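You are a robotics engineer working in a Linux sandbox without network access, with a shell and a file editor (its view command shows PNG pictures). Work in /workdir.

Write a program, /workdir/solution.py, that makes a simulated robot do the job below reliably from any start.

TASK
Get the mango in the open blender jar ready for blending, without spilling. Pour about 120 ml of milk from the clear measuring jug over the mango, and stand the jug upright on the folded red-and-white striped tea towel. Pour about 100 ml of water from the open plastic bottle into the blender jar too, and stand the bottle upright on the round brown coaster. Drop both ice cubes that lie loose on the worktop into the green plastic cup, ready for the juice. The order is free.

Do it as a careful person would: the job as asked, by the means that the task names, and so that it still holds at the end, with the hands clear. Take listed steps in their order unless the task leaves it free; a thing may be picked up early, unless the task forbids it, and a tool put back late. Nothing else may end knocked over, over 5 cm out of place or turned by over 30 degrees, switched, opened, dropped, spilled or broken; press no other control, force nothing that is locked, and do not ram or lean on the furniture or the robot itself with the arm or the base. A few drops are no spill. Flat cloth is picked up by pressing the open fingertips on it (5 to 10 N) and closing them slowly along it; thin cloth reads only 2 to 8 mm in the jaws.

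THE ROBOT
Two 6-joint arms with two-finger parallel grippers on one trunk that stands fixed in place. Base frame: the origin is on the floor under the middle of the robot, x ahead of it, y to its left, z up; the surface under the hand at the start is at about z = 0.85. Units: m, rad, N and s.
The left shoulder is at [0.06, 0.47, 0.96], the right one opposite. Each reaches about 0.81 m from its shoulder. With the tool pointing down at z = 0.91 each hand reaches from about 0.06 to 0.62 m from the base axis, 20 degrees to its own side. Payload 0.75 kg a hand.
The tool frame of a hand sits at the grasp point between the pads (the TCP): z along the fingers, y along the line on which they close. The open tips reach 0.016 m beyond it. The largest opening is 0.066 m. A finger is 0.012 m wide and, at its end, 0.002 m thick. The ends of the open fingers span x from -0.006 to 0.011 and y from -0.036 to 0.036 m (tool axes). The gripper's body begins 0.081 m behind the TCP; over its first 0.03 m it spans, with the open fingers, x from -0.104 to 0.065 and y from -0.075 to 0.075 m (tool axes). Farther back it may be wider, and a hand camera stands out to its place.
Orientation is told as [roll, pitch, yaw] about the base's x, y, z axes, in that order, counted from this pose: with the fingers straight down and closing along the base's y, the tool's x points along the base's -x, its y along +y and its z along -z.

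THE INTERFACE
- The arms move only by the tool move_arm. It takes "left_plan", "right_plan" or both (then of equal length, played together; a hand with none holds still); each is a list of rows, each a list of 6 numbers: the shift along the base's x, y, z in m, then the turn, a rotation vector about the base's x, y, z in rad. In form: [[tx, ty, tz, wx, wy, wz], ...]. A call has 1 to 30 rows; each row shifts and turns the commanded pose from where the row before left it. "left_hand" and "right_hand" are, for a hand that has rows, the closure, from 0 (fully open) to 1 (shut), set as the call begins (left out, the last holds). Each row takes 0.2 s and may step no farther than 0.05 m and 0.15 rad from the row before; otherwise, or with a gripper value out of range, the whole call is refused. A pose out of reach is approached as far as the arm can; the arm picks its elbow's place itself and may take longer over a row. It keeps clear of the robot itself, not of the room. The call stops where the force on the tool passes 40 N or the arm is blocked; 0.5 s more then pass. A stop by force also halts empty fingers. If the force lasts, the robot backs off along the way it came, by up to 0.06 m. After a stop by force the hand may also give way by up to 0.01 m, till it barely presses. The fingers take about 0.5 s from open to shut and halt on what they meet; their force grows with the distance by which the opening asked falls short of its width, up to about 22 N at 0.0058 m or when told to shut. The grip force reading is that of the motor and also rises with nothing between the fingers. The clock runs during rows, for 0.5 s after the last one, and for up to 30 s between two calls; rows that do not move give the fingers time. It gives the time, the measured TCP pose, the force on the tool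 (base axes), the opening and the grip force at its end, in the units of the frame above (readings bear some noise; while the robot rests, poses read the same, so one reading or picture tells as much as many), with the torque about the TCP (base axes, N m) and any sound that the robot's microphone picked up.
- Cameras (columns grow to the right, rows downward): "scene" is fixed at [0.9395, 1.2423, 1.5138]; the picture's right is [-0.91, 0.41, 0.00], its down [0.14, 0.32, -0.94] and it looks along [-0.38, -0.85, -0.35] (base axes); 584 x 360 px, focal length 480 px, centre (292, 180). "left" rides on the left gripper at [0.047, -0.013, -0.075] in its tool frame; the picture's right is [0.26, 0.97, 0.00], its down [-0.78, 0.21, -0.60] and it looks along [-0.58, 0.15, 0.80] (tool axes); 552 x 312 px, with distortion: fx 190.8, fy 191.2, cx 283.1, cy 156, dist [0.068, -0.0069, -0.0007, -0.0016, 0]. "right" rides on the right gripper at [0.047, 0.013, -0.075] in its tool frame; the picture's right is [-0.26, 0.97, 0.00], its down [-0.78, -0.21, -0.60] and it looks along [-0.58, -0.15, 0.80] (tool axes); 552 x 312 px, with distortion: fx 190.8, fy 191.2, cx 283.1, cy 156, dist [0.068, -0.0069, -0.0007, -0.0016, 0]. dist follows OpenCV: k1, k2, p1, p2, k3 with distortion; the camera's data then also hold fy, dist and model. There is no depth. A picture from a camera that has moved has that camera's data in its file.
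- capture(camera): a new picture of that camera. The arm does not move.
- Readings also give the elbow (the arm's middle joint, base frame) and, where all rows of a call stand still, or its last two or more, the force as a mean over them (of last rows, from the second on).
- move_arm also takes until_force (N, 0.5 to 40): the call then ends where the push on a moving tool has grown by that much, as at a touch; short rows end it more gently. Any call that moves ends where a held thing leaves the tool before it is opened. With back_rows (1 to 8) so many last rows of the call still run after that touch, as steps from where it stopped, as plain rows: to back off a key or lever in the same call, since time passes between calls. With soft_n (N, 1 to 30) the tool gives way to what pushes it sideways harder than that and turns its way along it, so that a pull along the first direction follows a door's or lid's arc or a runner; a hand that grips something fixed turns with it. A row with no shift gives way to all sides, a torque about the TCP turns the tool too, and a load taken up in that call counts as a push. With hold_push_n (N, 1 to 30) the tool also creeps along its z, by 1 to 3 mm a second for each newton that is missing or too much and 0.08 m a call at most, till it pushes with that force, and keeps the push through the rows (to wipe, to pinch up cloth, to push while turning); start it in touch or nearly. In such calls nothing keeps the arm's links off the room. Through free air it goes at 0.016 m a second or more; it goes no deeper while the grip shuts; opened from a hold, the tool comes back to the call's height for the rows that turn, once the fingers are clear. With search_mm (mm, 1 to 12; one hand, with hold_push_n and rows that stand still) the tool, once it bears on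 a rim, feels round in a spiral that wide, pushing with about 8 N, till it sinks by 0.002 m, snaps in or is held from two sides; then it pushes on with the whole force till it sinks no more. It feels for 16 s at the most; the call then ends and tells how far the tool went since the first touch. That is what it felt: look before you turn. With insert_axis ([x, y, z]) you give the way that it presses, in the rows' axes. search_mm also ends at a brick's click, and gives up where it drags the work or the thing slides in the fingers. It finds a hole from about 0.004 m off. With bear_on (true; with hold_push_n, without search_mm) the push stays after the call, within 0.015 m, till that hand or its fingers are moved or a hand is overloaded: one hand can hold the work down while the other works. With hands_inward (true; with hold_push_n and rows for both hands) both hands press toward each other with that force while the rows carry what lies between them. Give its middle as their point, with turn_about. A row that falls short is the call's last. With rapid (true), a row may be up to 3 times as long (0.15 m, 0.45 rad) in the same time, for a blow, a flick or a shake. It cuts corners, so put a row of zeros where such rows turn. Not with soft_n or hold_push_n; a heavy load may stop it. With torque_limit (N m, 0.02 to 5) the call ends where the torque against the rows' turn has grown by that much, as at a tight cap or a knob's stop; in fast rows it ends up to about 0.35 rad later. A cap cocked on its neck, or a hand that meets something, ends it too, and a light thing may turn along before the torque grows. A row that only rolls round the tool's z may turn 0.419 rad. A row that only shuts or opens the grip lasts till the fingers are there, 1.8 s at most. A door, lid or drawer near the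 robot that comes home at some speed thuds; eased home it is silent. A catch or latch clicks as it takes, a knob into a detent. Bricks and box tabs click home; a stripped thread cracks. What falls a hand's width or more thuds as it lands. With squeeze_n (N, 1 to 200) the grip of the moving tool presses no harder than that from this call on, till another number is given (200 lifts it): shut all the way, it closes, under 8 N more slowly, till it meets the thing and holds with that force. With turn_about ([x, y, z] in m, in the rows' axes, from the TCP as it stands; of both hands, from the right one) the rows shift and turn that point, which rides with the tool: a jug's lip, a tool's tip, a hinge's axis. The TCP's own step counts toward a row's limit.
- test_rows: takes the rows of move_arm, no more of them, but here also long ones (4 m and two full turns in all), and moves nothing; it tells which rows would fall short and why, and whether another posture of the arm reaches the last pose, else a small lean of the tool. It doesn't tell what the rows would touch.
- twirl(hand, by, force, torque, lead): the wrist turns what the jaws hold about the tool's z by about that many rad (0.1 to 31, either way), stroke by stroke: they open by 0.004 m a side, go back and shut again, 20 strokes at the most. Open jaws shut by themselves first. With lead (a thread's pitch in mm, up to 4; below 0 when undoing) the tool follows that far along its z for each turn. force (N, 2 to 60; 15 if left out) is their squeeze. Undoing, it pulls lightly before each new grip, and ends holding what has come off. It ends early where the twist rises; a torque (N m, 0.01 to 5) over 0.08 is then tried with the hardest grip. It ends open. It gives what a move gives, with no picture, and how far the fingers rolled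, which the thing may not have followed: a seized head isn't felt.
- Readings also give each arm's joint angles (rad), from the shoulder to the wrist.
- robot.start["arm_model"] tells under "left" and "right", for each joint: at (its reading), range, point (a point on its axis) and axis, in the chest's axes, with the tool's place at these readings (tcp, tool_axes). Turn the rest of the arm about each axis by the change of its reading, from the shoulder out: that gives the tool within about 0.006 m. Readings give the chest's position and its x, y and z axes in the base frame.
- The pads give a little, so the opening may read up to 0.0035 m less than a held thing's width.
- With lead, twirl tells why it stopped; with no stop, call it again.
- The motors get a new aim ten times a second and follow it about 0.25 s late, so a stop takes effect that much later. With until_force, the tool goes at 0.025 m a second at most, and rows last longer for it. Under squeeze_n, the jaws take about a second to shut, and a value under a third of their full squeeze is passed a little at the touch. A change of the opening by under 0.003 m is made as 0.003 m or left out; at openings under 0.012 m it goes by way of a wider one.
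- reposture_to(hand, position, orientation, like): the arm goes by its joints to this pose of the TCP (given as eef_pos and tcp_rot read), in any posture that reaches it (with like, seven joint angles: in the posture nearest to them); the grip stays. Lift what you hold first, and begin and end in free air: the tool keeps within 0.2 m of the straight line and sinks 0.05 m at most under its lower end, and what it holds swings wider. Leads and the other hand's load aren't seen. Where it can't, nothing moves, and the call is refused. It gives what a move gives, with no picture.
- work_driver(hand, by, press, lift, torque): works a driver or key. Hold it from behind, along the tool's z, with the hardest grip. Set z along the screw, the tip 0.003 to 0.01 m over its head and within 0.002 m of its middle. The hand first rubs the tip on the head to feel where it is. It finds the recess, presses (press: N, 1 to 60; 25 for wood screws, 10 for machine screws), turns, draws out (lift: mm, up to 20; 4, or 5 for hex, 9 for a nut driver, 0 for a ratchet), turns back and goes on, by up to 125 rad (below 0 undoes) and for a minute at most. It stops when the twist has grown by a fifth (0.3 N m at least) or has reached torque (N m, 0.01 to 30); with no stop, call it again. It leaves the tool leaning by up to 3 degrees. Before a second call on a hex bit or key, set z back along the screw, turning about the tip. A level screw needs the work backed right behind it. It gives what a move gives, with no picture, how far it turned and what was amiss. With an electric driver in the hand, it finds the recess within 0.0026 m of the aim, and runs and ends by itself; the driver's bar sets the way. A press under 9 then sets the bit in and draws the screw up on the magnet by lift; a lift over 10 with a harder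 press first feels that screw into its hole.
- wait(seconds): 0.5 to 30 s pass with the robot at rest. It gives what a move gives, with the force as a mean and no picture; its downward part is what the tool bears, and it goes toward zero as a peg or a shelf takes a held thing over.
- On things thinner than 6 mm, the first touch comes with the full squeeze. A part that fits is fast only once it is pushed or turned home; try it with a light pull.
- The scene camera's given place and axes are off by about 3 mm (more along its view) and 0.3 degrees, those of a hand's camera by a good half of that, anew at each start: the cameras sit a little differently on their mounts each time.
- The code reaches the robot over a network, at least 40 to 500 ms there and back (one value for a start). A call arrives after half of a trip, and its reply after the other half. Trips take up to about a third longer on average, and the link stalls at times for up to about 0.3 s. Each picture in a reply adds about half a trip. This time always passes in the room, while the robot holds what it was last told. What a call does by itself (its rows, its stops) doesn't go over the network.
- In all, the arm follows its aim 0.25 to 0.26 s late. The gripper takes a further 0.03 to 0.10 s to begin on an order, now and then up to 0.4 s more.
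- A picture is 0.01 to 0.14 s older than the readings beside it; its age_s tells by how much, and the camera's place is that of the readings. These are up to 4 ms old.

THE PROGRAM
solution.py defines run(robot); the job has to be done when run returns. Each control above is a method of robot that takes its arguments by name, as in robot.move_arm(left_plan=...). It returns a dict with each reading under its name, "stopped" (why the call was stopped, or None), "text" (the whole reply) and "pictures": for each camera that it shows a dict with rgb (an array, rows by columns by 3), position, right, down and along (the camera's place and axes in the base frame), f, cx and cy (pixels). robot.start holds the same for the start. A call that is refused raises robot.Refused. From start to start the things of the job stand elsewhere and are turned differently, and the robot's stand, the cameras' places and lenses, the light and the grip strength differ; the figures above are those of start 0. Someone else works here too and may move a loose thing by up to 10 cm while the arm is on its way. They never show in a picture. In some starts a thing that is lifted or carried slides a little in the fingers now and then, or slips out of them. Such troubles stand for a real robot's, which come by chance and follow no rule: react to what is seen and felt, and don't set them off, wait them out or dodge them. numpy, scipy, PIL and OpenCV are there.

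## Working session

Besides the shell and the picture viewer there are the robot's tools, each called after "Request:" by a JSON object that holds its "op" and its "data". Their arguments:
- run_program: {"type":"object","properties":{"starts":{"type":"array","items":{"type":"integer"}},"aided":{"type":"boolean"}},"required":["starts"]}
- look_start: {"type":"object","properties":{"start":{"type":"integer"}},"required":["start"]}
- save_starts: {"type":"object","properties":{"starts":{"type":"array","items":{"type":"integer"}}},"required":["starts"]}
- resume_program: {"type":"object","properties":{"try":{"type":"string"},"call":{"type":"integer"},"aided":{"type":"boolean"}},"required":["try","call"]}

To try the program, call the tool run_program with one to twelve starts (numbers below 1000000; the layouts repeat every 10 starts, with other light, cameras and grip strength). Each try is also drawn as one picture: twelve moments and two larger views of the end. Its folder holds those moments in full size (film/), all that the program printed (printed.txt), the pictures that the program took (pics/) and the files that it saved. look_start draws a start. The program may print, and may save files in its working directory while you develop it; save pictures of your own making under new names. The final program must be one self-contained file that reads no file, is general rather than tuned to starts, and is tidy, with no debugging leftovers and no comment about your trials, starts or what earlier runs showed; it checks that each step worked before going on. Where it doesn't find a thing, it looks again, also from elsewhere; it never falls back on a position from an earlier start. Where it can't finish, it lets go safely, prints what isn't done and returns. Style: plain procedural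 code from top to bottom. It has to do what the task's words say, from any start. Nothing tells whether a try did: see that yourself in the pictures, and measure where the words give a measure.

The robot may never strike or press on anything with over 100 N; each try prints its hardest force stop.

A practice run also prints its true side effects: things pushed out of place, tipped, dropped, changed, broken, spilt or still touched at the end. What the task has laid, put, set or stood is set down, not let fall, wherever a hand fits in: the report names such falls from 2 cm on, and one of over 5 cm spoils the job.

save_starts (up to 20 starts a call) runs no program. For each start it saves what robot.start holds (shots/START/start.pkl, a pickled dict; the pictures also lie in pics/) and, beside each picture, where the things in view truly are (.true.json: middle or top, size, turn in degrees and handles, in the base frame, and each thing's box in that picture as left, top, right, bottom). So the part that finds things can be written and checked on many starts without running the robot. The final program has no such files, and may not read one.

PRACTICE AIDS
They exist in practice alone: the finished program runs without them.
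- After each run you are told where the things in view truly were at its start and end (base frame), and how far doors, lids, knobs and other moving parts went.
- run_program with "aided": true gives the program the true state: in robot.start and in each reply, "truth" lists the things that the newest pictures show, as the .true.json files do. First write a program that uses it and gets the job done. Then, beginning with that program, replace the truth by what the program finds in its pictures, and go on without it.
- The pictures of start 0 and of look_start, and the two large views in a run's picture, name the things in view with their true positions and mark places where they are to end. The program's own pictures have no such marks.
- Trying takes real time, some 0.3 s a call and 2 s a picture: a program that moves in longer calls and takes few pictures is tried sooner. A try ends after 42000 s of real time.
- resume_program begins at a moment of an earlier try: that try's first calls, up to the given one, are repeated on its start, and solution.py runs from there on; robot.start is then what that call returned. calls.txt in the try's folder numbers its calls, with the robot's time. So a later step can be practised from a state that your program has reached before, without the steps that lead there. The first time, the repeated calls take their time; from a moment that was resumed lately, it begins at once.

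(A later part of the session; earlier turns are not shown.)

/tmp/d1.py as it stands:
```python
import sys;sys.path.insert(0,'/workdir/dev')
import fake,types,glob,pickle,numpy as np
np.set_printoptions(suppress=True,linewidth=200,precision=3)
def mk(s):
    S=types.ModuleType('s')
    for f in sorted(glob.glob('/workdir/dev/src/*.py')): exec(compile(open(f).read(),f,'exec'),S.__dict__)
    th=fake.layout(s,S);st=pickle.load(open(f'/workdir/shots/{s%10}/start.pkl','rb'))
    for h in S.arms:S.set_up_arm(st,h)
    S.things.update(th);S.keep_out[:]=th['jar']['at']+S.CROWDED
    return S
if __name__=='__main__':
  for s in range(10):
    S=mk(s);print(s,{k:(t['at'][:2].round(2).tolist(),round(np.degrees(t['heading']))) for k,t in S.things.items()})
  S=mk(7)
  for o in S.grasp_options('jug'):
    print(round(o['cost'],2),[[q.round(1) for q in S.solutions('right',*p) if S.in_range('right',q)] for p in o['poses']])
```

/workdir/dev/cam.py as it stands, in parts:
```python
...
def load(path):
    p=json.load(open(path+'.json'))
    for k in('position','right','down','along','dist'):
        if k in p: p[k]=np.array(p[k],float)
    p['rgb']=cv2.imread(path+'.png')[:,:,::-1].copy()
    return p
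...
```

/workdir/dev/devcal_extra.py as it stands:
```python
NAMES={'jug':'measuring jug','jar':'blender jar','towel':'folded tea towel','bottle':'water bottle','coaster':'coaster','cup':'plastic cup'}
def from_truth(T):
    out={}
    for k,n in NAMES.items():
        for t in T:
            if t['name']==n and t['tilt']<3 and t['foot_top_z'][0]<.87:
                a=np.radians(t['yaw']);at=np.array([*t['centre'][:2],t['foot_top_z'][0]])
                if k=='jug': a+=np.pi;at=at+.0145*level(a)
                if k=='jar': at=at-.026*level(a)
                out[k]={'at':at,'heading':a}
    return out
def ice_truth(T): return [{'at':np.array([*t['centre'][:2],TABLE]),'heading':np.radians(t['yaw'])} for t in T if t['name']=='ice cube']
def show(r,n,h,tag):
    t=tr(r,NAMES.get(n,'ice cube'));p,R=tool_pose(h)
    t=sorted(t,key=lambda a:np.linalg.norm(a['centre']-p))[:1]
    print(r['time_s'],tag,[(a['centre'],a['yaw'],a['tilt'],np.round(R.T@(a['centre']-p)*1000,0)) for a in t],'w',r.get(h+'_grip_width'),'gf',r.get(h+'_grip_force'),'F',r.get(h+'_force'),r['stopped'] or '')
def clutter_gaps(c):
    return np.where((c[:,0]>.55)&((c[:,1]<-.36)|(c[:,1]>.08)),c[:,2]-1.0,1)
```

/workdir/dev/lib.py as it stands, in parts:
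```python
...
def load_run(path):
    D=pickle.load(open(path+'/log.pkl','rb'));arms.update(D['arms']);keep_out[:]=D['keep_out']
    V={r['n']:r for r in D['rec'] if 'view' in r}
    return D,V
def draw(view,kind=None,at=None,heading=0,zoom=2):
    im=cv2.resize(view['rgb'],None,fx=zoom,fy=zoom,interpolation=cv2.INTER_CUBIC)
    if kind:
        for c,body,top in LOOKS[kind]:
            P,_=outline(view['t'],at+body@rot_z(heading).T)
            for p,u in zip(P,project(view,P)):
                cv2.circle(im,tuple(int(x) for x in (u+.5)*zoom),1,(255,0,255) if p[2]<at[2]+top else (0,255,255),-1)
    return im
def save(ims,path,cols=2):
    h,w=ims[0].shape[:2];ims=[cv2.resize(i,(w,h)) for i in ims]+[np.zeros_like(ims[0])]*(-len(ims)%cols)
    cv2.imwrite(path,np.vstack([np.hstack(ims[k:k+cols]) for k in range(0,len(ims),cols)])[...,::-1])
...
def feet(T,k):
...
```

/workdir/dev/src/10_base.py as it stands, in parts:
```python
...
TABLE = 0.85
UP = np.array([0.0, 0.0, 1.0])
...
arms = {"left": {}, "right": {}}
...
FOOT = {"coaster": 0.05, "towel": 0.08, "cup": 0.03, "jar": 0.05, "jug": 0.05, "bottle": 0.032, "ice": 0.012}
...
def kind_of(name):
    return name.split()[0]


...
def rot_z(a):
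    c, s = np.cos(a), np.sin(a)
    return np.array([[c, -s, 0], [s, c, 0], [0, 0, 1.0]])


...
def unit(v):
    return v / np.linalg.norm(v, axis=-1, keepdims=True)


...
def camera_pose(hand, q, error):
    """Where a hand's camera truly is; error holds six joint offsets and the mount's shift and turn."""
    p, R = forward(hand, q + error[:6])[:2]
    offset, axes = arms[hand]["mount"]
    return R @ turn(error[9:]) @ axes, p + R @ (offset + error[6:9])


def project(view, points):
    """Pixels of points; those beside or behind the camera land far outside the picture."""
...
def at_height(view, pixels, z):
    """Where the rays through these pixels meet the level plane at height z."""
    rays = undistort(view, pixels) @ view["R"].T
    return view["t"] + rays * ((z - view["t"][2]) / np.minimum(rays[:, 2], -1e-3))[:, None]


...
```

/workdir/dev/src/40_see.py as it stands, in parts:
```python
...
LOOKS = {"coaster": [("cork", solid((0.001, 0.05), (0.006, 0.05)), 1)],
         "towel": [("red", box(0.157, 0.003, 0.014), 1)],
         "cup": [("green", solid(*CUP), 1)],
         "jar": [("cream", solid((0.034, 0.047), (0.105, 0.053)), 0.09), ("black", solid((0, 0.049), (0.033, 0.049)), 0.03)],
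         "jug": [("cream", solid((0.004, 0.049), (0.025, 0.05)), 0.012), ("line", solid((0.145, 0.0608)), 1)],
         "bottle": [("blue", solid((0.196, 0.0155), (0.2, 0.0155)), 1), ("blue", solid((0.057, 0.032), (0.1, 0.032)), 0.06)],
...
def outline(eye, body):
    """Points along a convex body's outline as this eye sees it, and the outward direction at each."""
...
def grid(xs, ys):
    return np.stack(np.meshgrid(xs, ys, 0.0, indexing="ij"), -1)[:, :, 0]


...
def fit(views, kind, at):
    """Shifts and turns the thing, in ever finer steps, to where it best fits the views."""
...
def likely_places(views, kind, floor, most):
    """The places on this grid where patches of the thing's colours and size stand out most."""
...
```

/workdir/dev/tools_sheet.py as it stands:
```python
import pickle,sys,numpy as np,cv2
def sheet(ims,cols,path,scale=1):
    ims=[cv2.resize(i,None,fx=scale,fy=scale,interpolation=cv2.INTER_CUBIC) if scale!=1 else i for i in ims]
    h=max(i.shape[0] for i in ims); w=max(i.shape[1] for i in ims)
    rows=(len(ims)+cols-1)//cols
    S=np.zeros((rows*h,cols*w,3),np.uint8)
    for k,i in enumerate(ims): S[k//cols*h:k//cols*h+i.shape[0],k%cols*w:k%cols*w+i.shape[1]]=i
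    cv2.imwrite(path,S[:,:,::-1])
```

```bash
cd /workdir && grep -n -i "ice" runs/019_start11/log.txt | cut -c1-220 | head -50; echo; sed -n 1,14p runs/019_start11/log.txt | cut -c1-200; cat dev/t_see.py | head -60; cat dev/cache.py
```

```text
10:      ice cube 1 [0.353 0.082] 0.48 [err 5 1 -2deg]
105:224  286.6 left -> a view of the ice cube 1 cost 0.31 gap 0.054 [ 0.9  0.1  1.6  0.   1.2 -0.2] cpu 0.1
106:225  286.6 recognise ice cube 1 1 False [err 5 1 -2deg] of 0.00[err -48 -31 -38deg] 0.06[err 103 -79 -13deg] 0.03[err 127 56 29deg]
107:226  289.1 left -> a view of the ice cube 1 cost 0.45 gap 0.036 [ 1.1  0.4  1.3 -0.2  1.5  1.5] cpu 0.0
108:227  289.1 recognise ice cube 1 2 False [err 5 1 -2deg] of 0.00[err -48 -31 -38deg] 0.03[err -15 11 -3deg] 0.06[err 103 -79 -13deg]
109:228  291.0 left -> a view of the ice cube 1 cost 0.91 gap 0.076 [ 1.3 -0.1  1.9 -0.4  1.1  1.1] cpu 0.0
110:229  291.0 recognise ice cube 1 3 False [err 5 1 -2deg] of 0.00[err -48 -30 -42deg] 0.10[err 112 -89 -25deg] 0.03[err -15 11 -3deg]
111:230  292.9 left -> a view of the ice cube 1 cost 0.96 gap 0.164 [ 1.1 -0.1  1.5 -0.1  1.6  0.3] cpu 0.0
112:231  292.9 recognise ice cube 1 3 True [err 5 2 -6deg] of 0.01[err -70 -10 29deg] 0.38[err 5 2 -6deg] 0.03[err -15 11 -3deg]
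113:232  296.1 left -> the ice cube 1 cost 1.79 gap -0.003 [ 1.   0.6  1.1 -0.2  1.6  2.2] cpu 0.0
114:233  296.1 in place? ice cube 1 True 0.50[err 5 4 1deg]
121:263  335.2 left -> a view of the ice cost 0.21 gap 0.046 [1.  0.3 1.3 0.  1.5 1.3] cpu 0.0
122:265  337.3 left -> a view of the ice cost 0.34 gap 0.061 [ 1.  -0.3  2.1 -0.2  1.3  1.4] cpu 0.0
123:267  339.5 left -> a view of the ice cube 1 cost 0.29 gap 0.049 [ 0.8  0.1  1.7 -0.2  1.4  1.5] cpu 0.0
124:268  339.5 recognise ice cube 1 1 False [no truth] of 0.00[err -36 -12 16deg] 0.09[err 5 3 -10deg] 0.08[err -23 42 -5deg] 0.01[err 173 72 40deg] 0.08[no truth] 0.12[no truth] -0.00[no truth] 0.00[no truth] 0.01[no tr
125:270  343.0 left -> a view of the ice cube 1 cost 0.62 gap 0.044 [ 0.5  0.1  1.4 -0.   1.7 -0.5] cpu 0.0
126:271  343.0 recognise ice cube 1 2 False [err 157 132 -19deg] of 0.00[err 157 189 17deg] -0.01[err 192 78 -3deg] 0.02[err 285 229 -33deg]
127:273  346.5 left -> a view of the ice cube 1 cost 0.46 gap 0.038 [ 0.4  0.4  1.3  0.1  1.7 -2.4] cpu 0.0
128:274  346.5 recognise ice cube 1 3 False [err 157 132 -19deg] of -0.00[err 25 0 17deg] 0.00[err 161 192 31deg] -0.01[err 113 211 29deg]
129:275  348.2 left -> a view of the ice cube 1 cost 0.87 gap 0.043 [ 0.   0.3  1.3  0.4  1.8 -2.1] cpu 0.0
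130:276  348.2 recognise ice cube 1 3 False [err 157 132 -19deg] of 0.01[err 303 198 41deg] -0.01[err 24 13 -14deg] -0.02[err 26 180 -24deg]
131:277  349.9 left -> a view of the ice cube 1 cost 0.93 gap 0.067 [ 0.1  0.1  1.2  0.2  1.9 -1.6] cpu 0.0
132:278  349.9 recognise ice cube 1 3 False [no truth] of -0.00[no truth] 0.01[no truth] 0.01[no truth]
135:282  355.9 left -> a view of the ice cost 0.29 gap 0.044 [ 1.   0.3  1.3 -0.   1.5 -1.5] cpu 0.0
136:284  358.5 left -> a view of the ice cost 0.48 gap 0.040 [ 0.8 -0.4  2.2 -0.1  1.2  0.5] cpu 0.0
137:287  361.4 left -> a view of the ice cost 0.20 gap 0.038 [ 0.  -0.4  2.1  0.   1.4  0. ] cpu 0.1
139:290  365.1 right -> a view of the ice cost 0.26 gap 0.072 [ 1.   0.3  1.3 -0.   1.6 -0. ] cpu 0.0
140:292  367.0 right -> a view of the ice cost 0.19 gap 0.136 [ 0.7 -0.1  1.9  0.   1.4  0. ] cpu 0.0
141:294  369.1 right -> a view of the ice cube 1 cost 0.11 gap 0.096 [ 0.3 -0.2  1.9 -0.   1.4 -0. ] cpu 0.0
142:295  369.1 recognise ice cube 1 1 True [no truth] of 0.05[err 6 3 -10deg] 0.00[err 180 -49 -41deg] 0.03[err 195 -107 -31deg] 0.06[err 57 -108 -15deg] -0.02[err 21 22 -8deg] -0.01[err 180 196 -31deg] 0.07[err 124 127 
143:296  371.2 right -> the ice cube 1 cost 1.36 gap 0.003 [ 0.4 -0.   2.  -0.2  1.3 -0.7] cpu 0.0
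144:297  371.2 in place? ice cube 1 False -0.00[no truth]
145:297  371.2 recognise ice cube 1 1 False [no truth] of 0.05[no truth] 0.00[no truth] -0.09[no truth]
146:298  372.6 right -> a view of the ice cube 1 cost 0.15 gap 0.096 [ 0.3 -0.2  1.9 -0.   1.4 -0.7] cpu 0.0
147:299  372.6 recognise ice cube 1 1 True [no truth] of 0.10[no truth] 0.35[no truth] -0.03[no truth]
148:300  374.6 right -> the ice cube 1 cost 1.49 gap 0.000 [ 0.5 -0.1  2.1 -0.2  1.2 -1.3] cpu 0.0
149:301  374.6 in place? ice cube 1 True 0.36[no truth]

 34   30.6 calibrated cpu 2.7 341 points [ 2.2  0.5 -0.5 -6.1 -2.2 -0.6] [-0.8 -0.2  0.3  1.7 -0.8  3.3]
 34   30.6 spout 263 clear 0.73
 34   30.6 surveyed cpu 7.7 
      jar [0.481 0.05 ] 0.52 [err 1 -2] 
      cup [0.264 0.035] 0.68 [err 4 2] 
      coaster [0.36  0.359] 0.91 [err 7 2] 
      towel [ 0.612 -0.239] 0.41 [err -17 -3 -1deg] 
      bottle [0.376 0.206] 0.44 [err 8 2] 
      jug [ 0.28  -0.256] 0.59 [err 1 2 -1deg] 
      ice cube 1 [0.353 0.082] 0.48 [err 5 1 -2deg]
 35   39.7 left -> a view of the bottle cost 0.16 gap 0.143 [ 0.7 -0.6  1.9  0.   1.3 -0. ] cpu 0.0
 36   39.7 recognise bottle 1 True [err 9 3] of 0.70[err 9 3]
 37   41.7 left -> the bottle cost 0.38 gap 0.062 [ 0.2 -0.3  2.1  0.7  1.  -1.3] cpu 0.0
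 38   41.7 in place? bottle True 0.64[err 11 -2]
exec(open('/workdir/dev/lib.py').read())
exec(open('/workdir/dev/devcal_extra.py').read())
S=pickle.load(open('/workdir/dev/surveys.pkl','rb'))
kinds=sys.argv[1:] or list(LOOKS)
for k in kinds:
  t0=time.time();print(k)
  for s in S:
    arms.update(S[s]['arms']);V=S[s]['views'];th=from_truth(S[s]['T'])
    F=search(V,k,count=6 if k=='ice' else 3);T=ice_truth(S[s]['T']) if k=='ice' else [th[k]]
    o=''
    for f in F:
        t=min(T,key=lambda t:np.linalg.norm(t['at']-f['at']));e=(f['at']-t['at'])[:2]*1000
        o+=(' %.2f(%.1f,%.1f'%(f['score'],*e)+(',%.0f°)'%(np.degrees(wrap(4*(f['heading']-t['heading'])))/4) if k in('ice','towel') else ')')) if np.linalg.norm(e)<20 else ' %.2f[%.2f,%.2f]'%(f['score'],*f['at'][:2])
    print('  ',s,o)
  print('   time',(time.time()-t0)/len(S))
exec(open('/workdir/dev/lib.py').read())
exec(open('/workdir/dev/devcal_extra.py').read())
out={}
for s in range(10):
    D,views,T=load_survey(f'/workdir/runs/004_start{s}/cal.pkl')
    c=np.array(truth(T,'coaster')[0]['centre'])
    def known_heights(views,points,seen): return np.where((np.linalg.norm(points[:,:2]-c[:2],axis=1)<.05)&(abs(points[:,2]-.856)<.03),.856,np.nan)
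    t0=time.time();calibrate(views);print(s,time.time()-t0)
    out[s]=dict(views=views,T=T,arms={h:dict(arms[h]) for h in arms},scene=make_view(D['start']['pictures']['scene']))
pickle.dump(out,open('/workdir/dev/surveys.pkl','wb'))
```

```bash
cd /workdir && python3 /tmp/d1.py 2>&1 | head -10; cat dev/fake.py
```

```text
0 {'jug': ([0.31, -0.15], 278), 'jar': ([0.48, 0.1], -90), 'towel': ([0.61, -0.18], 92), 'bottle': ([0.46, 0.24], 5), 'coaster': ([0.42, 0.49], 80), 'cup': ([0.3, 0.04], 18), 'ice cube 1': ([0.28, 0.26], 46), 'ice cube 2': ([0.25, 0.22], 179)}
1 {'jug': ([0.28, -0.26], 264), 'jar': ([0.48, 0.05], -90), 'towel': ([0.63, -0.24], -174), 'bottle': ([0.37, 0.2], -117), 'coaster': ([0.35, 0.36], 163), 'cup': ([0.26, 0.03], -3), 'ice cube 1': ([0.24, 0.13], -175), 'ice cube 2': ([0.35, 0.08], -110)}
2 {'jug': ([0.33, -0.25], 338), 'jar': ([0.48, 0.0], -90), 'towel': ([0.56, -0.23], 100), 'bottle': ([0.42, 0.17], 18), 'coaster': ([0.33, 0.36], -72), 'cup': ([0.35, -0.07], 172), 'ice cube 1': ([0.28, 0.18], -127), 'ice cube 2': ([0.24, 0.09], -111)}
3 {'jug': ([0.31, -0.17], 149), 'jar': ([0.48, 0.05], -90), 'towel': ([0.64, -0.23], -28), 'bottle': ([0.41, 0.21], 171), 'coaster': ([0.4, 0.35], -44), 'cup': ([0.26, 0.0], 11), 'ice cube 1': ([0.43, 0.14], -104), 'ice cube 2': ([0.29, 0.09], -15)}
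4 {'jug': ([0.36, -0.25], 277), 'jar': ([0.53, 0.0], -90), 'towel': ([0.58, -0.26], 158), 'bottle': ([0.45, 0.19], 44), 'coaster': ([0.38, 0.35], 87), 'cup': ([0.33, -0.06], 106), 'ice cube 1': ([0.29, 0.19], 111), 'ice cube 2': ([0.3, 0.1], 175)}
5 {'jug': ([0.34, -0.26], 140), 'jar': ([0.48, 0.0], -90), 'towel': ([0.64, -0.22], 90), 'bottle': ([0.4, 0.13], 179), 'coaster': ([0.38, 0.29], 97), 'cup': ([0.27, -0.09], 55), 'ice cube 1': ([0.38, -0.04], 164), 'ice cube 2': ([0.25, 0.07], 10)}
6 {'jug': ([0.38, -0.16], 353), 'jar': ([0.53, 0.05], -90), 'towel': ([0.69, -0.24], 175), 'bottle': ([0.36, 0.32], 171), 'coaster': ([0.47, 0.32], -90), 'cup': ([0.34, 0.03], -77), 'ice cube 1': ([0.32, 0.21], -107), 'ice cube 2': ([0.4, 0.21], 173)}
7 {'jug': ([0.36, -0.23], 310), 'jar': ([0.53, 0.05], -90), 'towel': ([0.66, -0.21], 98), 'bottle': ([0.34, 0.22], -136), 'coaster': ([0.41, 0.4], 92), 'cup': ([0.39, -0.02], -178), 'ice cube 1': ([0.36, 0.08], 13), 'ice cube 2': ([0.32, -0.02], -1)}
8 {'jug': ([0.3, -0.34], 171), 'jar': ([0.48, -0.05], -90), 'towel': ([0.61, -0.32], -159), 'bottle': ([0.39, 0.16], 136), 'coaster': ([0.41, 0.34], -21), 'cup': ([0.32, -0.08], -109), 'ice cube 1': ([0.28, 0.08], 59), 'ice cube 2': ([0.27, 0.13], 179)}
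9 {'jug': ([0.34, -0.23], 304), 'jar': ([0.48, 0.05], -90), 'towel': ([0.57, -0.24], -94), 'bottle': ([0.28, 0.34], -97), 'coaster': ([0.42, 0.38], 173), 'cup': ([0.29, 0.02], 137), 'ice cube 1': ([0.35, 0.25], 176), 'ice cube 2': ([0.38, 0.2], 45)}
"""Offline planning check: fake robot + fake perception. usage: fake.py first last  (>=10: random layouts)"""
import sys,pickle,time,numpy as np,glob,types,io,contextlib
def layout(s,S):
    T=pickle.load(open('/workdir/dev/layouts.pkl','rb'))[1][s%10];exec(open('/workdir/dev/devcal_extra.py').read().split('def show')[0],S.__dict__)
    th=S.from_truth(T)
    for k,t in enumerate(S.ice_truth(T)): th[f'ice cube {k+1}']=t
    if s>=10:
        r=np.random.default_rng(s);jar=th['jar']['at']
        box=dict(jug=(-.2,-.12,-.3,-.2),cup=(-.22,-.12,-.09,.0),bottle=(-.2,-.02,.12,.3),coaster=(-.15,-.05,.26,.42),towel=(.05,.16,-.29,-.22));box['ice cube 1']=box['ice cube 2']=(-.24,-.05,-.07,.2)
        rad=dict(jug=.06,cup=.036,bottle=.032,coaster=.05,towel=.1,jar=.062,ice=.016)
        while True:
            for k,b in box.items(): th[k]=dict(at=jar+[r.uniform(b[0],b[1]),r.uniform(b[2],b[3]),0],heading=r.uniform(-3.14,3.14))
            P=[(t['at'],rad[k.split()[0]],k) for k,t in th.items()]+[(th['jug']['at']-.085*S.level(th['jug']['heading']),.02,'jug'),(jar+[0,-.09,0],.02,'jar')]
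            if all(np.linalg.norm(a[0]-b[0])>a[1]+b[1]+.02 for a in P for b in P if a[2]!=b[2]): break
    return th
def trial(s,verbose=False):
    S=types.ModuleType('s')
    for f in sorted(glob.glob('/workdir/dev/src/*.py')): exec(compile(open(f).read(),f,'exec'),S.__dict__)
    th=layout(s,S)
    class Fake:
        class Refused(Exception):pass
        def __init__(s_):
            s_.start=pickle.load(open(f'/workdir/shots/{s%10}/start.pkl','rb'));s_.r=dict(s_.start);s_.q={h:S.read_joints(s_.r,h) for h in S.arms};s_.rows=s_.hops=s_.pics=0;s_.cmd={}
        def move_arm(s_,**k):
            for h in S.arms:
                p,R=S.forward(h,s_.q[h])[:2]
                if h+'_hand' in k:
                    p_=min((n for n in S.things if n.split()[0] in S.HOLDS),key=lambda n:np.linalg.norm(S.things[n]['at']+(.08 if 'ice' not in n else 0)*S.UP-(.0965*S.level(S.things[n]['heading']) if n=='jug' else 0)-p))
                    s_.r[h+'_grip_width']=max(.066*(1-k[h+'_hand']),dict(jug=.009,bottle=.054).get(p_,.022))
                pl=k.get(h+'_plan',[]);assert len(pl)<=30
                for row in pl:
                    assert np.linalg.norm(row[:3])<=.05 and np.linalg.norm(row[3:])<=.15,row
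                    L=S.arms[h]['load']
                    if L and len(pl)==2 and row[2]==-.004 and (p+R@L['foot'])[2]<.862: continue
                    p=p+row[:3];R=S.turn(row[3:])@R;s_.q[h]=S.inverse(h,p,R,s_.q[h]);s_.rows+=1
                s_.r[h+'_joint angles']=np.insert(s_.q[h],2,0)
            s_.r['stopped']=None;s_.r['time_s']+=1;return dict(s_.r)
        def reposture_to(s_,hand,position,orientation,like):
            s_.q[hand]=np.delete(like,2);s_.r[hand+'_joint angles']=like;s_.hops+=1;return dict(s_.r)
        def wait(s_,seconds): return dict(s_.r)
    f=Fake();peak={}
    def look(robot,h):
        f.pics+=1;f.r['time_s']+=1;R,t=S.camera_pose(h,S.arms[h]['q'],S.arms[h]['error']);return dict(R=R,t=t,time=f.r['time_s'],hand=h)
    def content(v):
        h=S.OTHER[v['hand']];L=S.arms[h]['load'];t=np.degrees(np.arccos((S.tool_pose(h)[1]@L['axes'])[2,2]));peak[h]=max(peak.get(h,0),(t-85)*22 if h=='left' else (t-67)*12);return np.interp(sum(peak.values()),*S.JAR_SCALE.T[::-1])
    def survey(robot):
        S.things.update({k:dict(t) for k,t in th.items()});S.keep_out[:]=th['jar']['at']+S.CROWDED
    S.look,S.jar_level,S.survey=look,content,survey;S.is_in_place=S.recognise=lambda *a,**k:True
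    tv=S.travel
    def travel(robot,h,options,purpose):
        n=f.hops;o=tv(robot,h,options,purpose)
        if verbose: sys.stderr.write('  %s -> %s hops %d cost %.2f gap %.3f q %s\n'%(h,purpose,f.hops-n,o.get('cost',0),o.get('gap',0),o['path'][0].round(1)))
        return o
    S.travel=travel
    fo=S.follow
    def follow(robot,h,poses,*a,**k):
        if verbose and S.joint_path(h,poses,S.true_joints(h)) is None:
            import traceback;q=S.true_joints(h);P=[q]
            for p in poses:
                n=S.inverse(h,*p,P[-1])
                if n is None:break
                P.append(n)
            sys.stderr.write('FOLLOW FAILS %s %d/%d\n%s\n'%([x.name for x in traceback.extract_stack()][-5:],len(P)-1,len(poses),np.array(P).round(2)[[0,len(P)//2,-2,-1]]))
        return fo(robot,h,poses,*a,**k)
    S.follow=follow
    t0=time.time();o=io.StringIO()
    with contextlib.redirect_stdout(o):
        try: S.run(f)
        except Exception as e:
            import traceback;print('CRASH',repr(e),[(x.name,x.lineno) for x in traceback.extract_tb(e.__traceback__)][1:])
    msgs=list(dict.fromkeys(l for l in o.getvalue().splitlines() if not l.startswith(('{','Poured','Done'))))
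    j=th['jug'];return f"{s} jug {(j['at']-th['jar']['at'])[:2].round(2)} handle {np.degrees(S.wrap(j['heading']+np.pi)):.0f} hops {f.hops} pics {f.pics} t {time.time()-t0:.0f} {msgs or ''}",bool(msgs)
if __name__=='__main__':
    a=int(sys.argv[1])
    if len(sys.argv)==2: print(trial(a,True)[0])
    else:
        from multiprocessing import Pool
        with Pool(2) as P: R=P.map(trial,range(a,int(sys.argv[2])),1)
        for l,bad in R:
            if bad or len(R)<=10:print(l)
        print(sum(b for _,b in R),'of',len(R),'had trouble')
```

```bash
cd /workdir && export OMP_NUM_THREADS=1 OPENBLAS_NUM_THREADS=1 && cat > /tmp/i1.py <<'EOF'
exec(open('/workdir/dev/lib.py').read())
D,V=load_run('/workdir/runs/019_start11')
ims=[]
for n in (225,227,264,268):
    v=V[n]['view'];ims.append(draw(v,zoom=1.5))
save(ims,'/tmp/o1.png')
EOF
python3 /tmp/i1.py
```

```text
(no output)
```

View /tmp/o1.png

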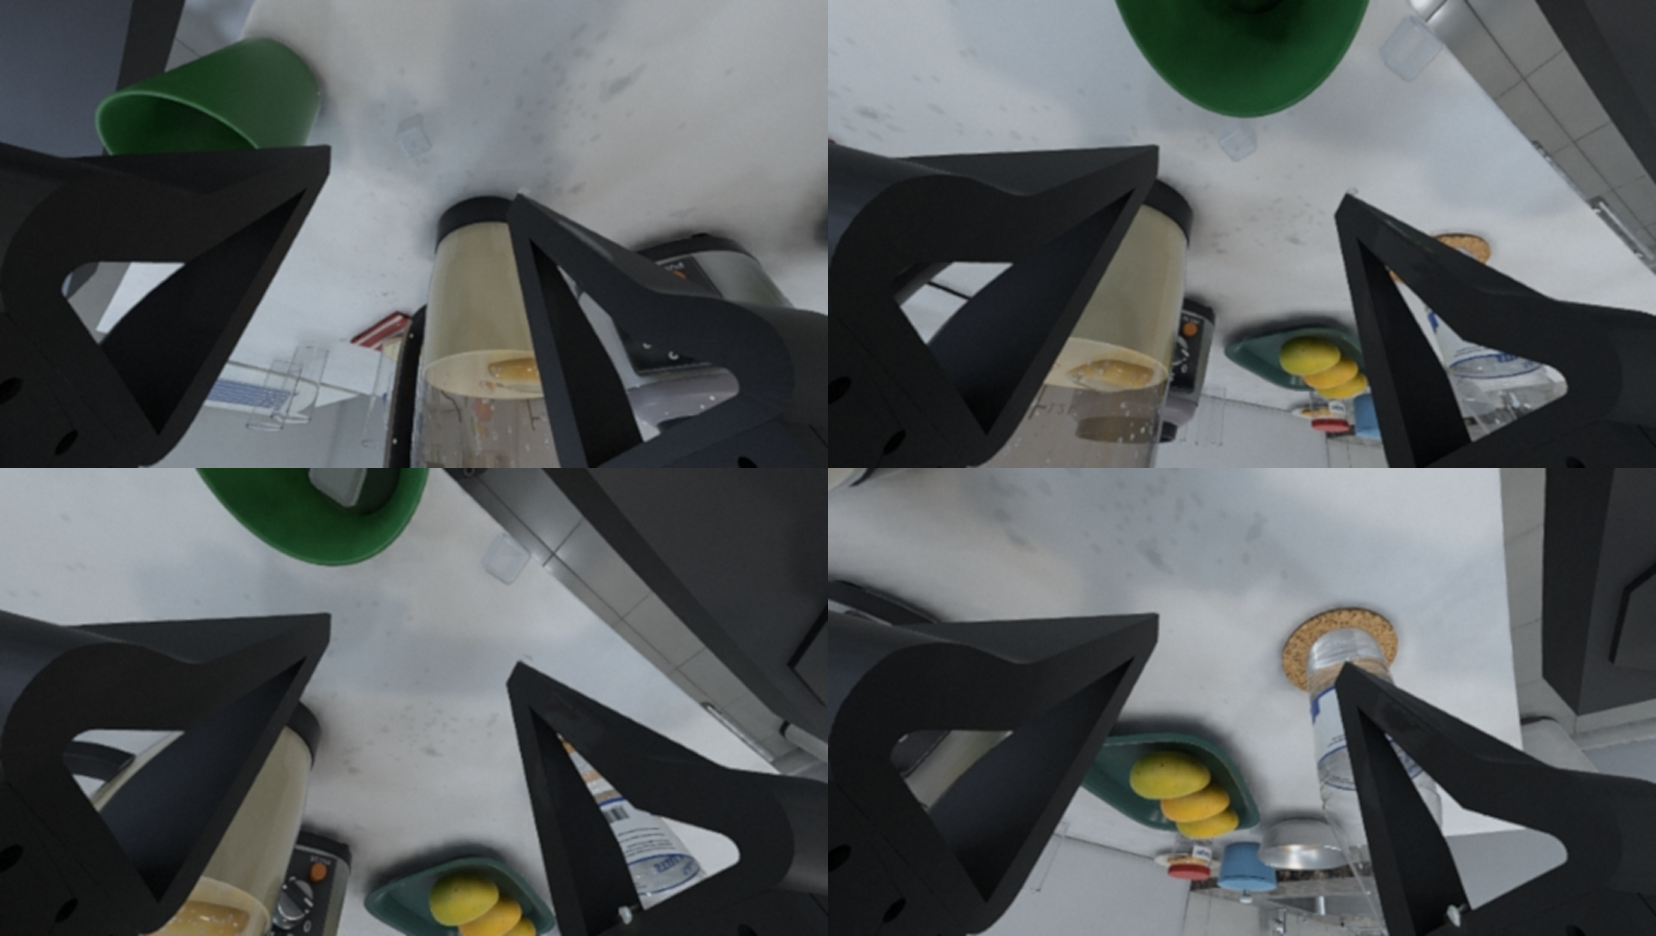

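```bash
cd /workdir && export OMP_NUM_THREADS=1 OPENBLAS_NUM_THREADS=1 && cat > dev/icedata.py <<'EOF'
"""builds dev/ice.pkl: per run arms, views (with call no, survey flag), true cubes standing on the table at that time"""
exec(open('/workdir/dev/lib.py').read())
import copy,os
out={}
for path in sorted(glob.glob('/workdir/runs/0*_start*/log.pkl')):
    run=path.split('/')[-2]
    if int(run[:3])<18: continue
    D,V=load_run(os.path.dirname(path))
    # initial cube places
    cubes0=[]
    for r in D['rec'][:40]:
        for at,a in feet(r['reply'].get('truth'),'ice'):
            if all(np.linalg.norm(at-c[0])>.005 for c in cubes0): cubes0.append((at,a))
    views=[]
    for n,r in V.items():
        v=dict(r['view']);v.pop('colours',None)
        v['R'],v['t']=camera_pose(v['hand'],v['q'],arms[v['hand']]['error'])
        views.append(dict(view=v,n=n,things=r['things'],seen=[c for c in feet(r['reply'].get('truth'),'ice') if abs(c[0][2]-TABLE)<.0015],load=r['load']))
    out[run]=dict(arms=copy.deepcopy(dict(arms)),keep=list(keep_out),views=views,cubes=cubes0)
    print(run,len(views),[c[0].round(3) for c in cubes0])
pickle.dump(out,open('/workdir/dev/ice.pkl','wb'))
EOF
python3 dev/icedata.py
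cat > /tmp/i2.py <<'EOF'
exec(open('/workdir/dev/lib.py').read())
I=pickle.load(open('/workdir/dev/ice.pkl','rb'))
ims=[]
for run,d in I.items():
    arms.update(d['arms']);row=[]
    for e in d['views']:
        v=e['view']
        for at,a in e['seen']:
            c=at+.011*UP;dist=np.linalg.norm(v['t']-c);u=project(v,c)
            if dist<.33 and 15<u[0]<537 and 15<u[1]<297 and not arms[v['hand']]['fingers'][int(u[1]),int(u[0])]:
                s=int(190*.035/dist)
                im=cv2.getRectSubPix(v['rgb'],(2*s,2*s),tuple(map(float,u)));im=cv2.resize(im,(110,110),interpolation=cv2.INTER_CUBIC).astype(float)
                m=np.median(im);im=np.clip((im-m)*2.5+150,0,255).astype(np.uint8);cv2.putText(im,'%d %.2f'%(e['n'],dist),(2,10),0,.35,(255,0,0));row.append(im)
    row=row[-14:];ims+=row+[np.zeros((110,110,3),np.uint8)]*(14-len(row))
save(ims,'/tmp/o1.png',14)
EOF
python3 /tmp/i2.py
```

```text
018_start2 17 [array([0.241, 0.09 , 0.85 ]), array([0.276, 0.18 , 0.85 ])]
018_start7 73 [array([0.359, 0.084, 0.85 ]), array([ 0.315, -0.015,  0.85 ])]
019_start10 70 [array([0.285, 0.258, 0.85 ]), array([0.246, 0.216, 0.85 ])]
019_start11 93 [array([0.243, 0.132, 0.85 ]), array([0.348, 0.081, 0.85 ])]
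019_start12 75 [array([0.276, 0.18 , 0.85 ]), array([0.241, 0.09 , 0.85 ])]
019_start13 89 [array([0.433, 0.141, 0.85 ]), array([0.286, 0.089, 0.85 ])]
019_start14 73 [array([0.293, 0.191, 0.85 ]), array([0.3  , 0.104, 0.85 ])]
019_start15 115 [array([ 0.382, -0.035,  0.85 ]), array([0.249, 0.07 , 0.85 ])]
019_start16 73 [array([0.32 , 0.214, 0.85 ]), array([0.405, 0.213, 0.85 ])]
019_start18 89 [array([0.285, 0.077, 0.85 ]), array([0.268, 0.129, 0.85 ])]
019_start19 76 [array([0.348, 0.246, 0.85 ]), array([0.379, 0.197, 0.85 ])]
```

View /tmp/o1.png

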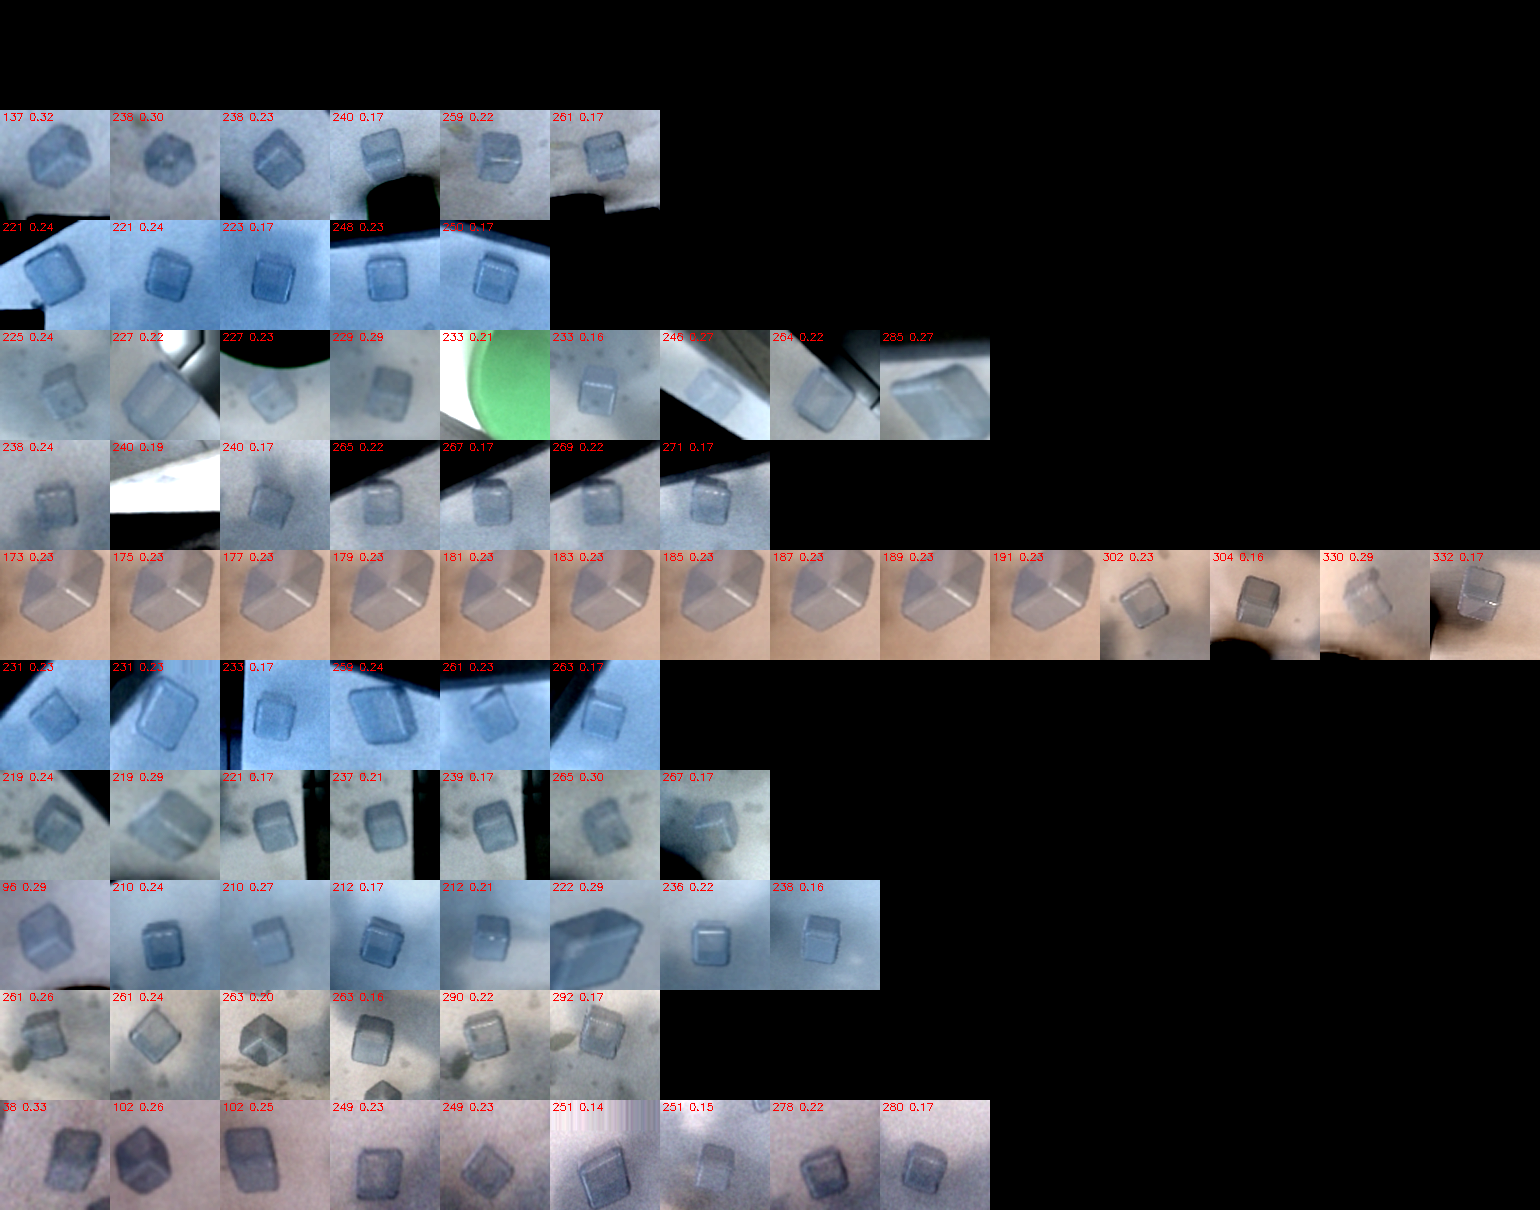

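```bash
cd /workdir && export OMP_NUM_THREADS=1 OPENBLAS_NUM_THREADS=1 && cat > /tmp/i3.py <<'EOF'
exec(open('/workdir/dev/lib.py').read())
I=pickle.load(open('/workdir/dev/ice.pkl','rb'))
for run,d in I.items():
    arms.update(d['arms']);o=[];last=None
    for e in d['views']:
        v=e['view']
        if last is not None and np.linalg.norm(v['t']-last)<.003: continue
        last=v['t']
        for at,a in e['seen']:
            c=at+.011*UP;dist=np.linalg.norm(v['t']-c);u=project(v,c)
            if dist<.36 and 30<u[0]<520 and 25<u[1]<290 and not ndimage.binary_dilation(arms[v['hand']]['fingers'],iterations=12)[int(u[1]),int(u[0])] and v['t'][2]-c[2]>.5*dist:
                f=fit([v],'ice',at)
                floor=at+grid(np.arange(-.14,.14,.005),np.arange(-.14,.14,.005))
                P=likely_places([v],'ice',floor,60);r=np.flatnonzero(np.linalg.norm(P-f['at'],axis=1)<.011)
                o.append('%d:%.2f/r%s'%(e['n'],f['score'],r[0] if len(r) else '-'))
    print(run,*o)
EOF
python3 /tmp/i3.py
```

```text
018_start2
018_start7 12:0.65/r0 137:0.89/r- 238:0.97/r1 238:0.95/r0 240:0.41/r0 259:0.85/r0
019_start10 10:0.57/r1 221:0.19/r1 221:0.78/r0 223:0.59/r0 248:0.71/r0 250:0.71/r0
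019_start11 10:-0.02/r3 38:0.56/r- 225:0.45/r3 227:0.29/r0 229:0.59/r0 233:0.00/r- 233:0.49/r2 264:0.09/r- 285:0.11/r0
019_start12 238:0.63/r- 240:0.42/r0 265:0.36/r0 267:0.05/r1 269:0.17/r0 271:0.21/r1
019_start13 12:0.13/r9 33:0.87/r0 38:0.03/r6 106:0.98/r- 160:0.44/r0 302:0.72/r0 304:0.84/r1 330:0.41/r- 332:0.36/r-
019_start14 231:0.68/r0 233:0.36/r2 259:0.55/r0 261:0.29/r0 263:0.21/r0
019_start15 33:0.80/r0 219:0.91/r0 219:0.53/r1 221:0.54/r1 237:0.45/r1 239:0.48/r1 265:0.81/r1 267:0.28/r3
019_start16 38:0.31/r4 38:-0.02/r- 96:0.89/r- 210:0.86/r0 210:0.43/r3 212:0.66/r1 212:0.45/r3 222:0.97/r0 236:0.52/r0 238:0.41/r-
019_start18 16:0.92/r0 33:0.84/r0 261:0.50/r1 261:0.73/r2 263:0.85/r0 263:0.71/r1 290:0.57/r1 292:0.53/r1
019_start19 38:0.81/r- 102:1.00/r- 102:0.93/r- 249:0.73/r1 249:0.68/r0 251:0.29/r3 278:0.73/r0 280:0.63/r0
```

```bash
cd /workdir && export OMP_NUM_THREADS=1 OPENBLAS_NUM_THREADS=1 && cat > /tmp/i4.py <<'EOF'
exec(open('/workdir/dev/lib.py').read())
from multiprocessing import Pool
I=pickle.load(open('/workdir/dev/ice.pkl','rb'))
def chans(view):
    rgb = np.log(cv2.GaussianBlur(view["rgb"].astype(np.float32), (0, 0), 0.6) + 4)
    dim, bright = np.percentile(rgb[..., 2], [60, 92])
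    rgb -= np.median(rgb[(rgb[..., 2] >= dim) & (rgb[..., 2] <= bright)], axis=0)
    red, blue, light = rgb[..., 0] - rgb[..., 1], rgb[..., 2] - rgb[..., 1], rgb[..., 1]
    pale = ndimage.binary_erosion((np.hypot(red, blue) < 0.11) & (light > -0.55), iterations=2)
    pale &= ~ndimage.binary_dilation(arms[view["hand"]]["fingers"], iterations=4)
    return red,blue,light,pale
VAR=[(k,s,eps) for k in (0,1,2.4) for s in (.6,1.0) for eps in (.006,.015)]
def gmaps(view):
    red,blue,light,pale=chans(view);out=[]
    for k,s,eps in VAR:
        m=k*(blue-red)-light
        g=np.stack([ndimage.gaussian_filter(m,s,order=o) for o in((0,1),(1,0))],-1)
        g=g/(np.linalg.norm(g,axis=2,keepdims=True)+eps);g[~pale]=0;out.append(g.astype(np.float32))
    return out
BODY=LOOKS['ice'][0][1]
def dense(view,G,mid,span=.14,step=.002):
    n=20;T=step*grid(np.arange(n)-n/2,np.arange(n)-n/2).reshape(-1,3);P=[];S=[]
    for c in mid+grid(*[np.arange(-span+.02,span,n*step)]*2).reshape(-1,3):
        u=project(view,c+.011*UP)
        if not(-20<u[0]<570 and -20<u[1]<330): continue
        best=None
        for h in np.arange(6)*np.pi/12:
            pts,out=outline(view['t'],c+BODY@rot_z(h).T);pts,out=pts[::2],out[::2]
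            tang=project(view,pts+1e-4*np.cross(out,unit(pts-view['t'])))-project(view,pts);nn=unit(tang[:,::-1]*[1,-1]+1e-12)
            nn*=-np.sign((nn*(project(view,pts+1e-4*out)-project(view,pts))).sum(1,keepdims=True))
            px=project(view,pts+T[:,None]).astype(np.float32);r=[]
            for g in G:
                s=np.sort((cv2.remap(g,px[...,0],px[...,1],cv2.INTER_LINEAR)*nn.astype(np.float32)).sum(2),1)
                r.append([s.mean(1),s[:,:12].mean(1),s[:,3:15].mean(1),s[:,5:17].mean(1)])
            best=np.array(r) if best is None else np.maximum(best,r)
        P.append(c+T);S.append(best)
    return np.vstack(P),np.concatenate(S,-1)
def job(run):
    d=I[run];arms.update(d['arms']);res=[];last=None
    for e in d['views']:
        v=e['view']
        if last is not None and np.linalg.norm(v['t']-last)<.003: continue
        last=v['t']
        if e['n']<200: continue
        ax=at_height(v,[[283,100]],TABLE)[0]
        if np.linalg.norm(ax-v['t'])>.4: continue
        good=[]
        for at,a in e['seen']:
            c=at+.011*UP;dist=np.linalg.norm(v['t']-c);u=project(v,c)
            if dist<.36 and 30<u[0]<520 and 25<u[1]<290 and not ndimage.binary_dilation(arms[v['hand']]['fingers'],iterations=12)[int(u[1]),int(u[0])] and v['t'][2]-c[2]>.5*dist: good.append(at)
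        P,S=dense(v,gmaps(v),np.r_[ax[:2],TABLE])
        free=np.ones(len(P),bool)
        for at,a in e['seen']: free&=np.linalg.norm(P-at,axis=1)>.03
        for n,t in e['things'].items():
            if kind_of(n)!='ice': free&=np.linalg.norm((P-t['at'])[:,:2],axis=1)>FOOT[n]
        tr=[S[...,np.linalg.norm(P-at,axis=1)<.014].max(-1) for at in good if (np.linalg.norm(P-at,axis=1)<.004).any()]
        res.append((run,e['n'],tr,S[...,free].max(-1),P[free][S[...,free].argmax(-1)]))
    return res
if __name__=='__main__':
    with Pool(2) as p: R=sum(p.map(job,list(I),1),[])
    pickle.dump(R,open('/tmp/i4.pkl','wb'))
    tr=np.array([t for r in R for t in r[2]]);fa=np.array([r[3] for r in R]);print(len(tr),len(fa))
    for i,v in enumerate(VAR):
        print(v,*[' | T %.2f %.2f %.2f F %.2f %.2f %.2f'%(*np.sort(tr[:,i,j])[[1,3,len(tr)//2]],*np.sort(fa[:,i,j])[[-1,-4,len(fa)//2]]) for j in range(4)])
EOF
time python3 /tmp/i4.py
```

```text
54 115
(0, 0.6, 0.006)  | T 0.32 0.35 0.55 F 0.68 0.59 0.44  | T 0.00 0.06 0.33 F 0.52 0.47 0.24  | T 0.21 0.27 0.51 F 0.64 0.56 0.38  | T 0.35 0.35 0.60 F 0.70 0.64 0.48
(0, 0.6, 0.015)  | T 0.23 0.25 0.41 F 0.55 0.48 0.35  | T 0.00 0.04 0.22 F 0.38 0.30 0.15  | T 0.13 0.17 0.35 F 0.48 0.41 0.25  | T 0.19 0.23 0.44 F 0.55 0.50 0.33
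(0, 1.0, 0.006)  | T 0.32 0.37 0.59 F 0.68 0.60 0.43  | T 0.00 0.08 0.40 F 0.53 0.47 0.26  | T 0.19 0.31 0.56 F 0.65 0.55 0.38  | T 0.34 0.36 0.65 F 0.71 0.64 0.47
(0, 1.0, 0.015)  | T 0.23 0.24 0.41 F 0.55 0.48 0.35  | T 0.00 0.05 0.27 F 0.39 0.33 0.16  | T 0.12 0.17 0.38 F 0.49 0.42 0.25  | T 0.19 0.23 0.45 F 0.55 0.50 0.32
(1, 0.6, 0.006)  | T 0.37 0.44 0.61 F 0.66 0.60 0.45  | T 0.05 0.12 0.44 F 0.52 0.48 0.25  | T 0.27 0.35 0.59 F 0.64 0.61 0.40  | T 0.41 0.45 0.67 F 0.71 0.66 0.49
(1, 0.6, 0.015)  | T 0.29 0.31 0.48 F 0.54 0.46 0.35  | T 0.03 0.08 0.30 F 0.37 0.32 0.16  | T 0.19 0.24 0.43 F 0.48 0.42 0.27  | T 0.24 0.33 0.51 F 0.56 0.50 0.35
(1, 1.0, 0.006)  | T 0.40 0.43 0.64 F 0.67 0.61 0.45  | T 0.08 0.16 0.49 F 0.51 0.49 0.27  | T 0.33 0.36 0.63 F 0.66 0.62 0.40  | T 0.42 0.48 0.71 F 0.72 0.66 0.49
(1, 1.0, 0.015)  | T 0.29 0.32 0.49 F 0.54 0.48 0.35  | T 0.04 0.09 0.33 F 0.37 0.33 0.16  | T 0.20 0.24 0.45 F 0.50 0.42 0.26  | T 0.25 0.33 0.53 F 0.56 0.51 0.33
(2.4, 0.6, 0.006)  | T 0.42 0.48 0.68 F 0.66 0.62 0.47  | T 0.07 0.19 0.50 F 0.53 0.51 0.26  | T 0.32 0.40 0.67 F 0.67 0.62 0.43  | T 0.47 0.52 0.73 F 0.73 0.67 0.53
(2.4, 0.6, 0.015)  | T 0.35 0.37 0.55 F 0.53 0.49 0.37  | T 0.06 0.13 0.39 F 0.40 0.34 0.18  | T 0.24 0.30 0.51 F 0.50 0.44 0.30  | T 0.31 0.41 0.58 F 0.58 0.53 0.37
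(2.4, 1.0, 0.006)  | T 0.45 0.50 0.72 F 0.67 0.62 0.49  | T 0.14 0.21 0.59 F 0.54 0.51 0.29  | T 0.37 0.43 0.71 F 0.67 0.63 0.44  | T 0.51 0.56 0.76 F 0.73 0.67 0.53
(2.4, 1.0, 0.015)  | T 0.37 0.40 0.57 F 0.53 0.49 0.38  | T 0.09 0.16 0.42 F 0.40 0.35 0.19  | T 0.26 0.30 0.54 F 0.50 0.45 0.30  | T 0.34 0.42 0.60 F 0.58 0.51 0.36
real	1m22.559s
user	2m14.808s
sys	0m0.454s
```

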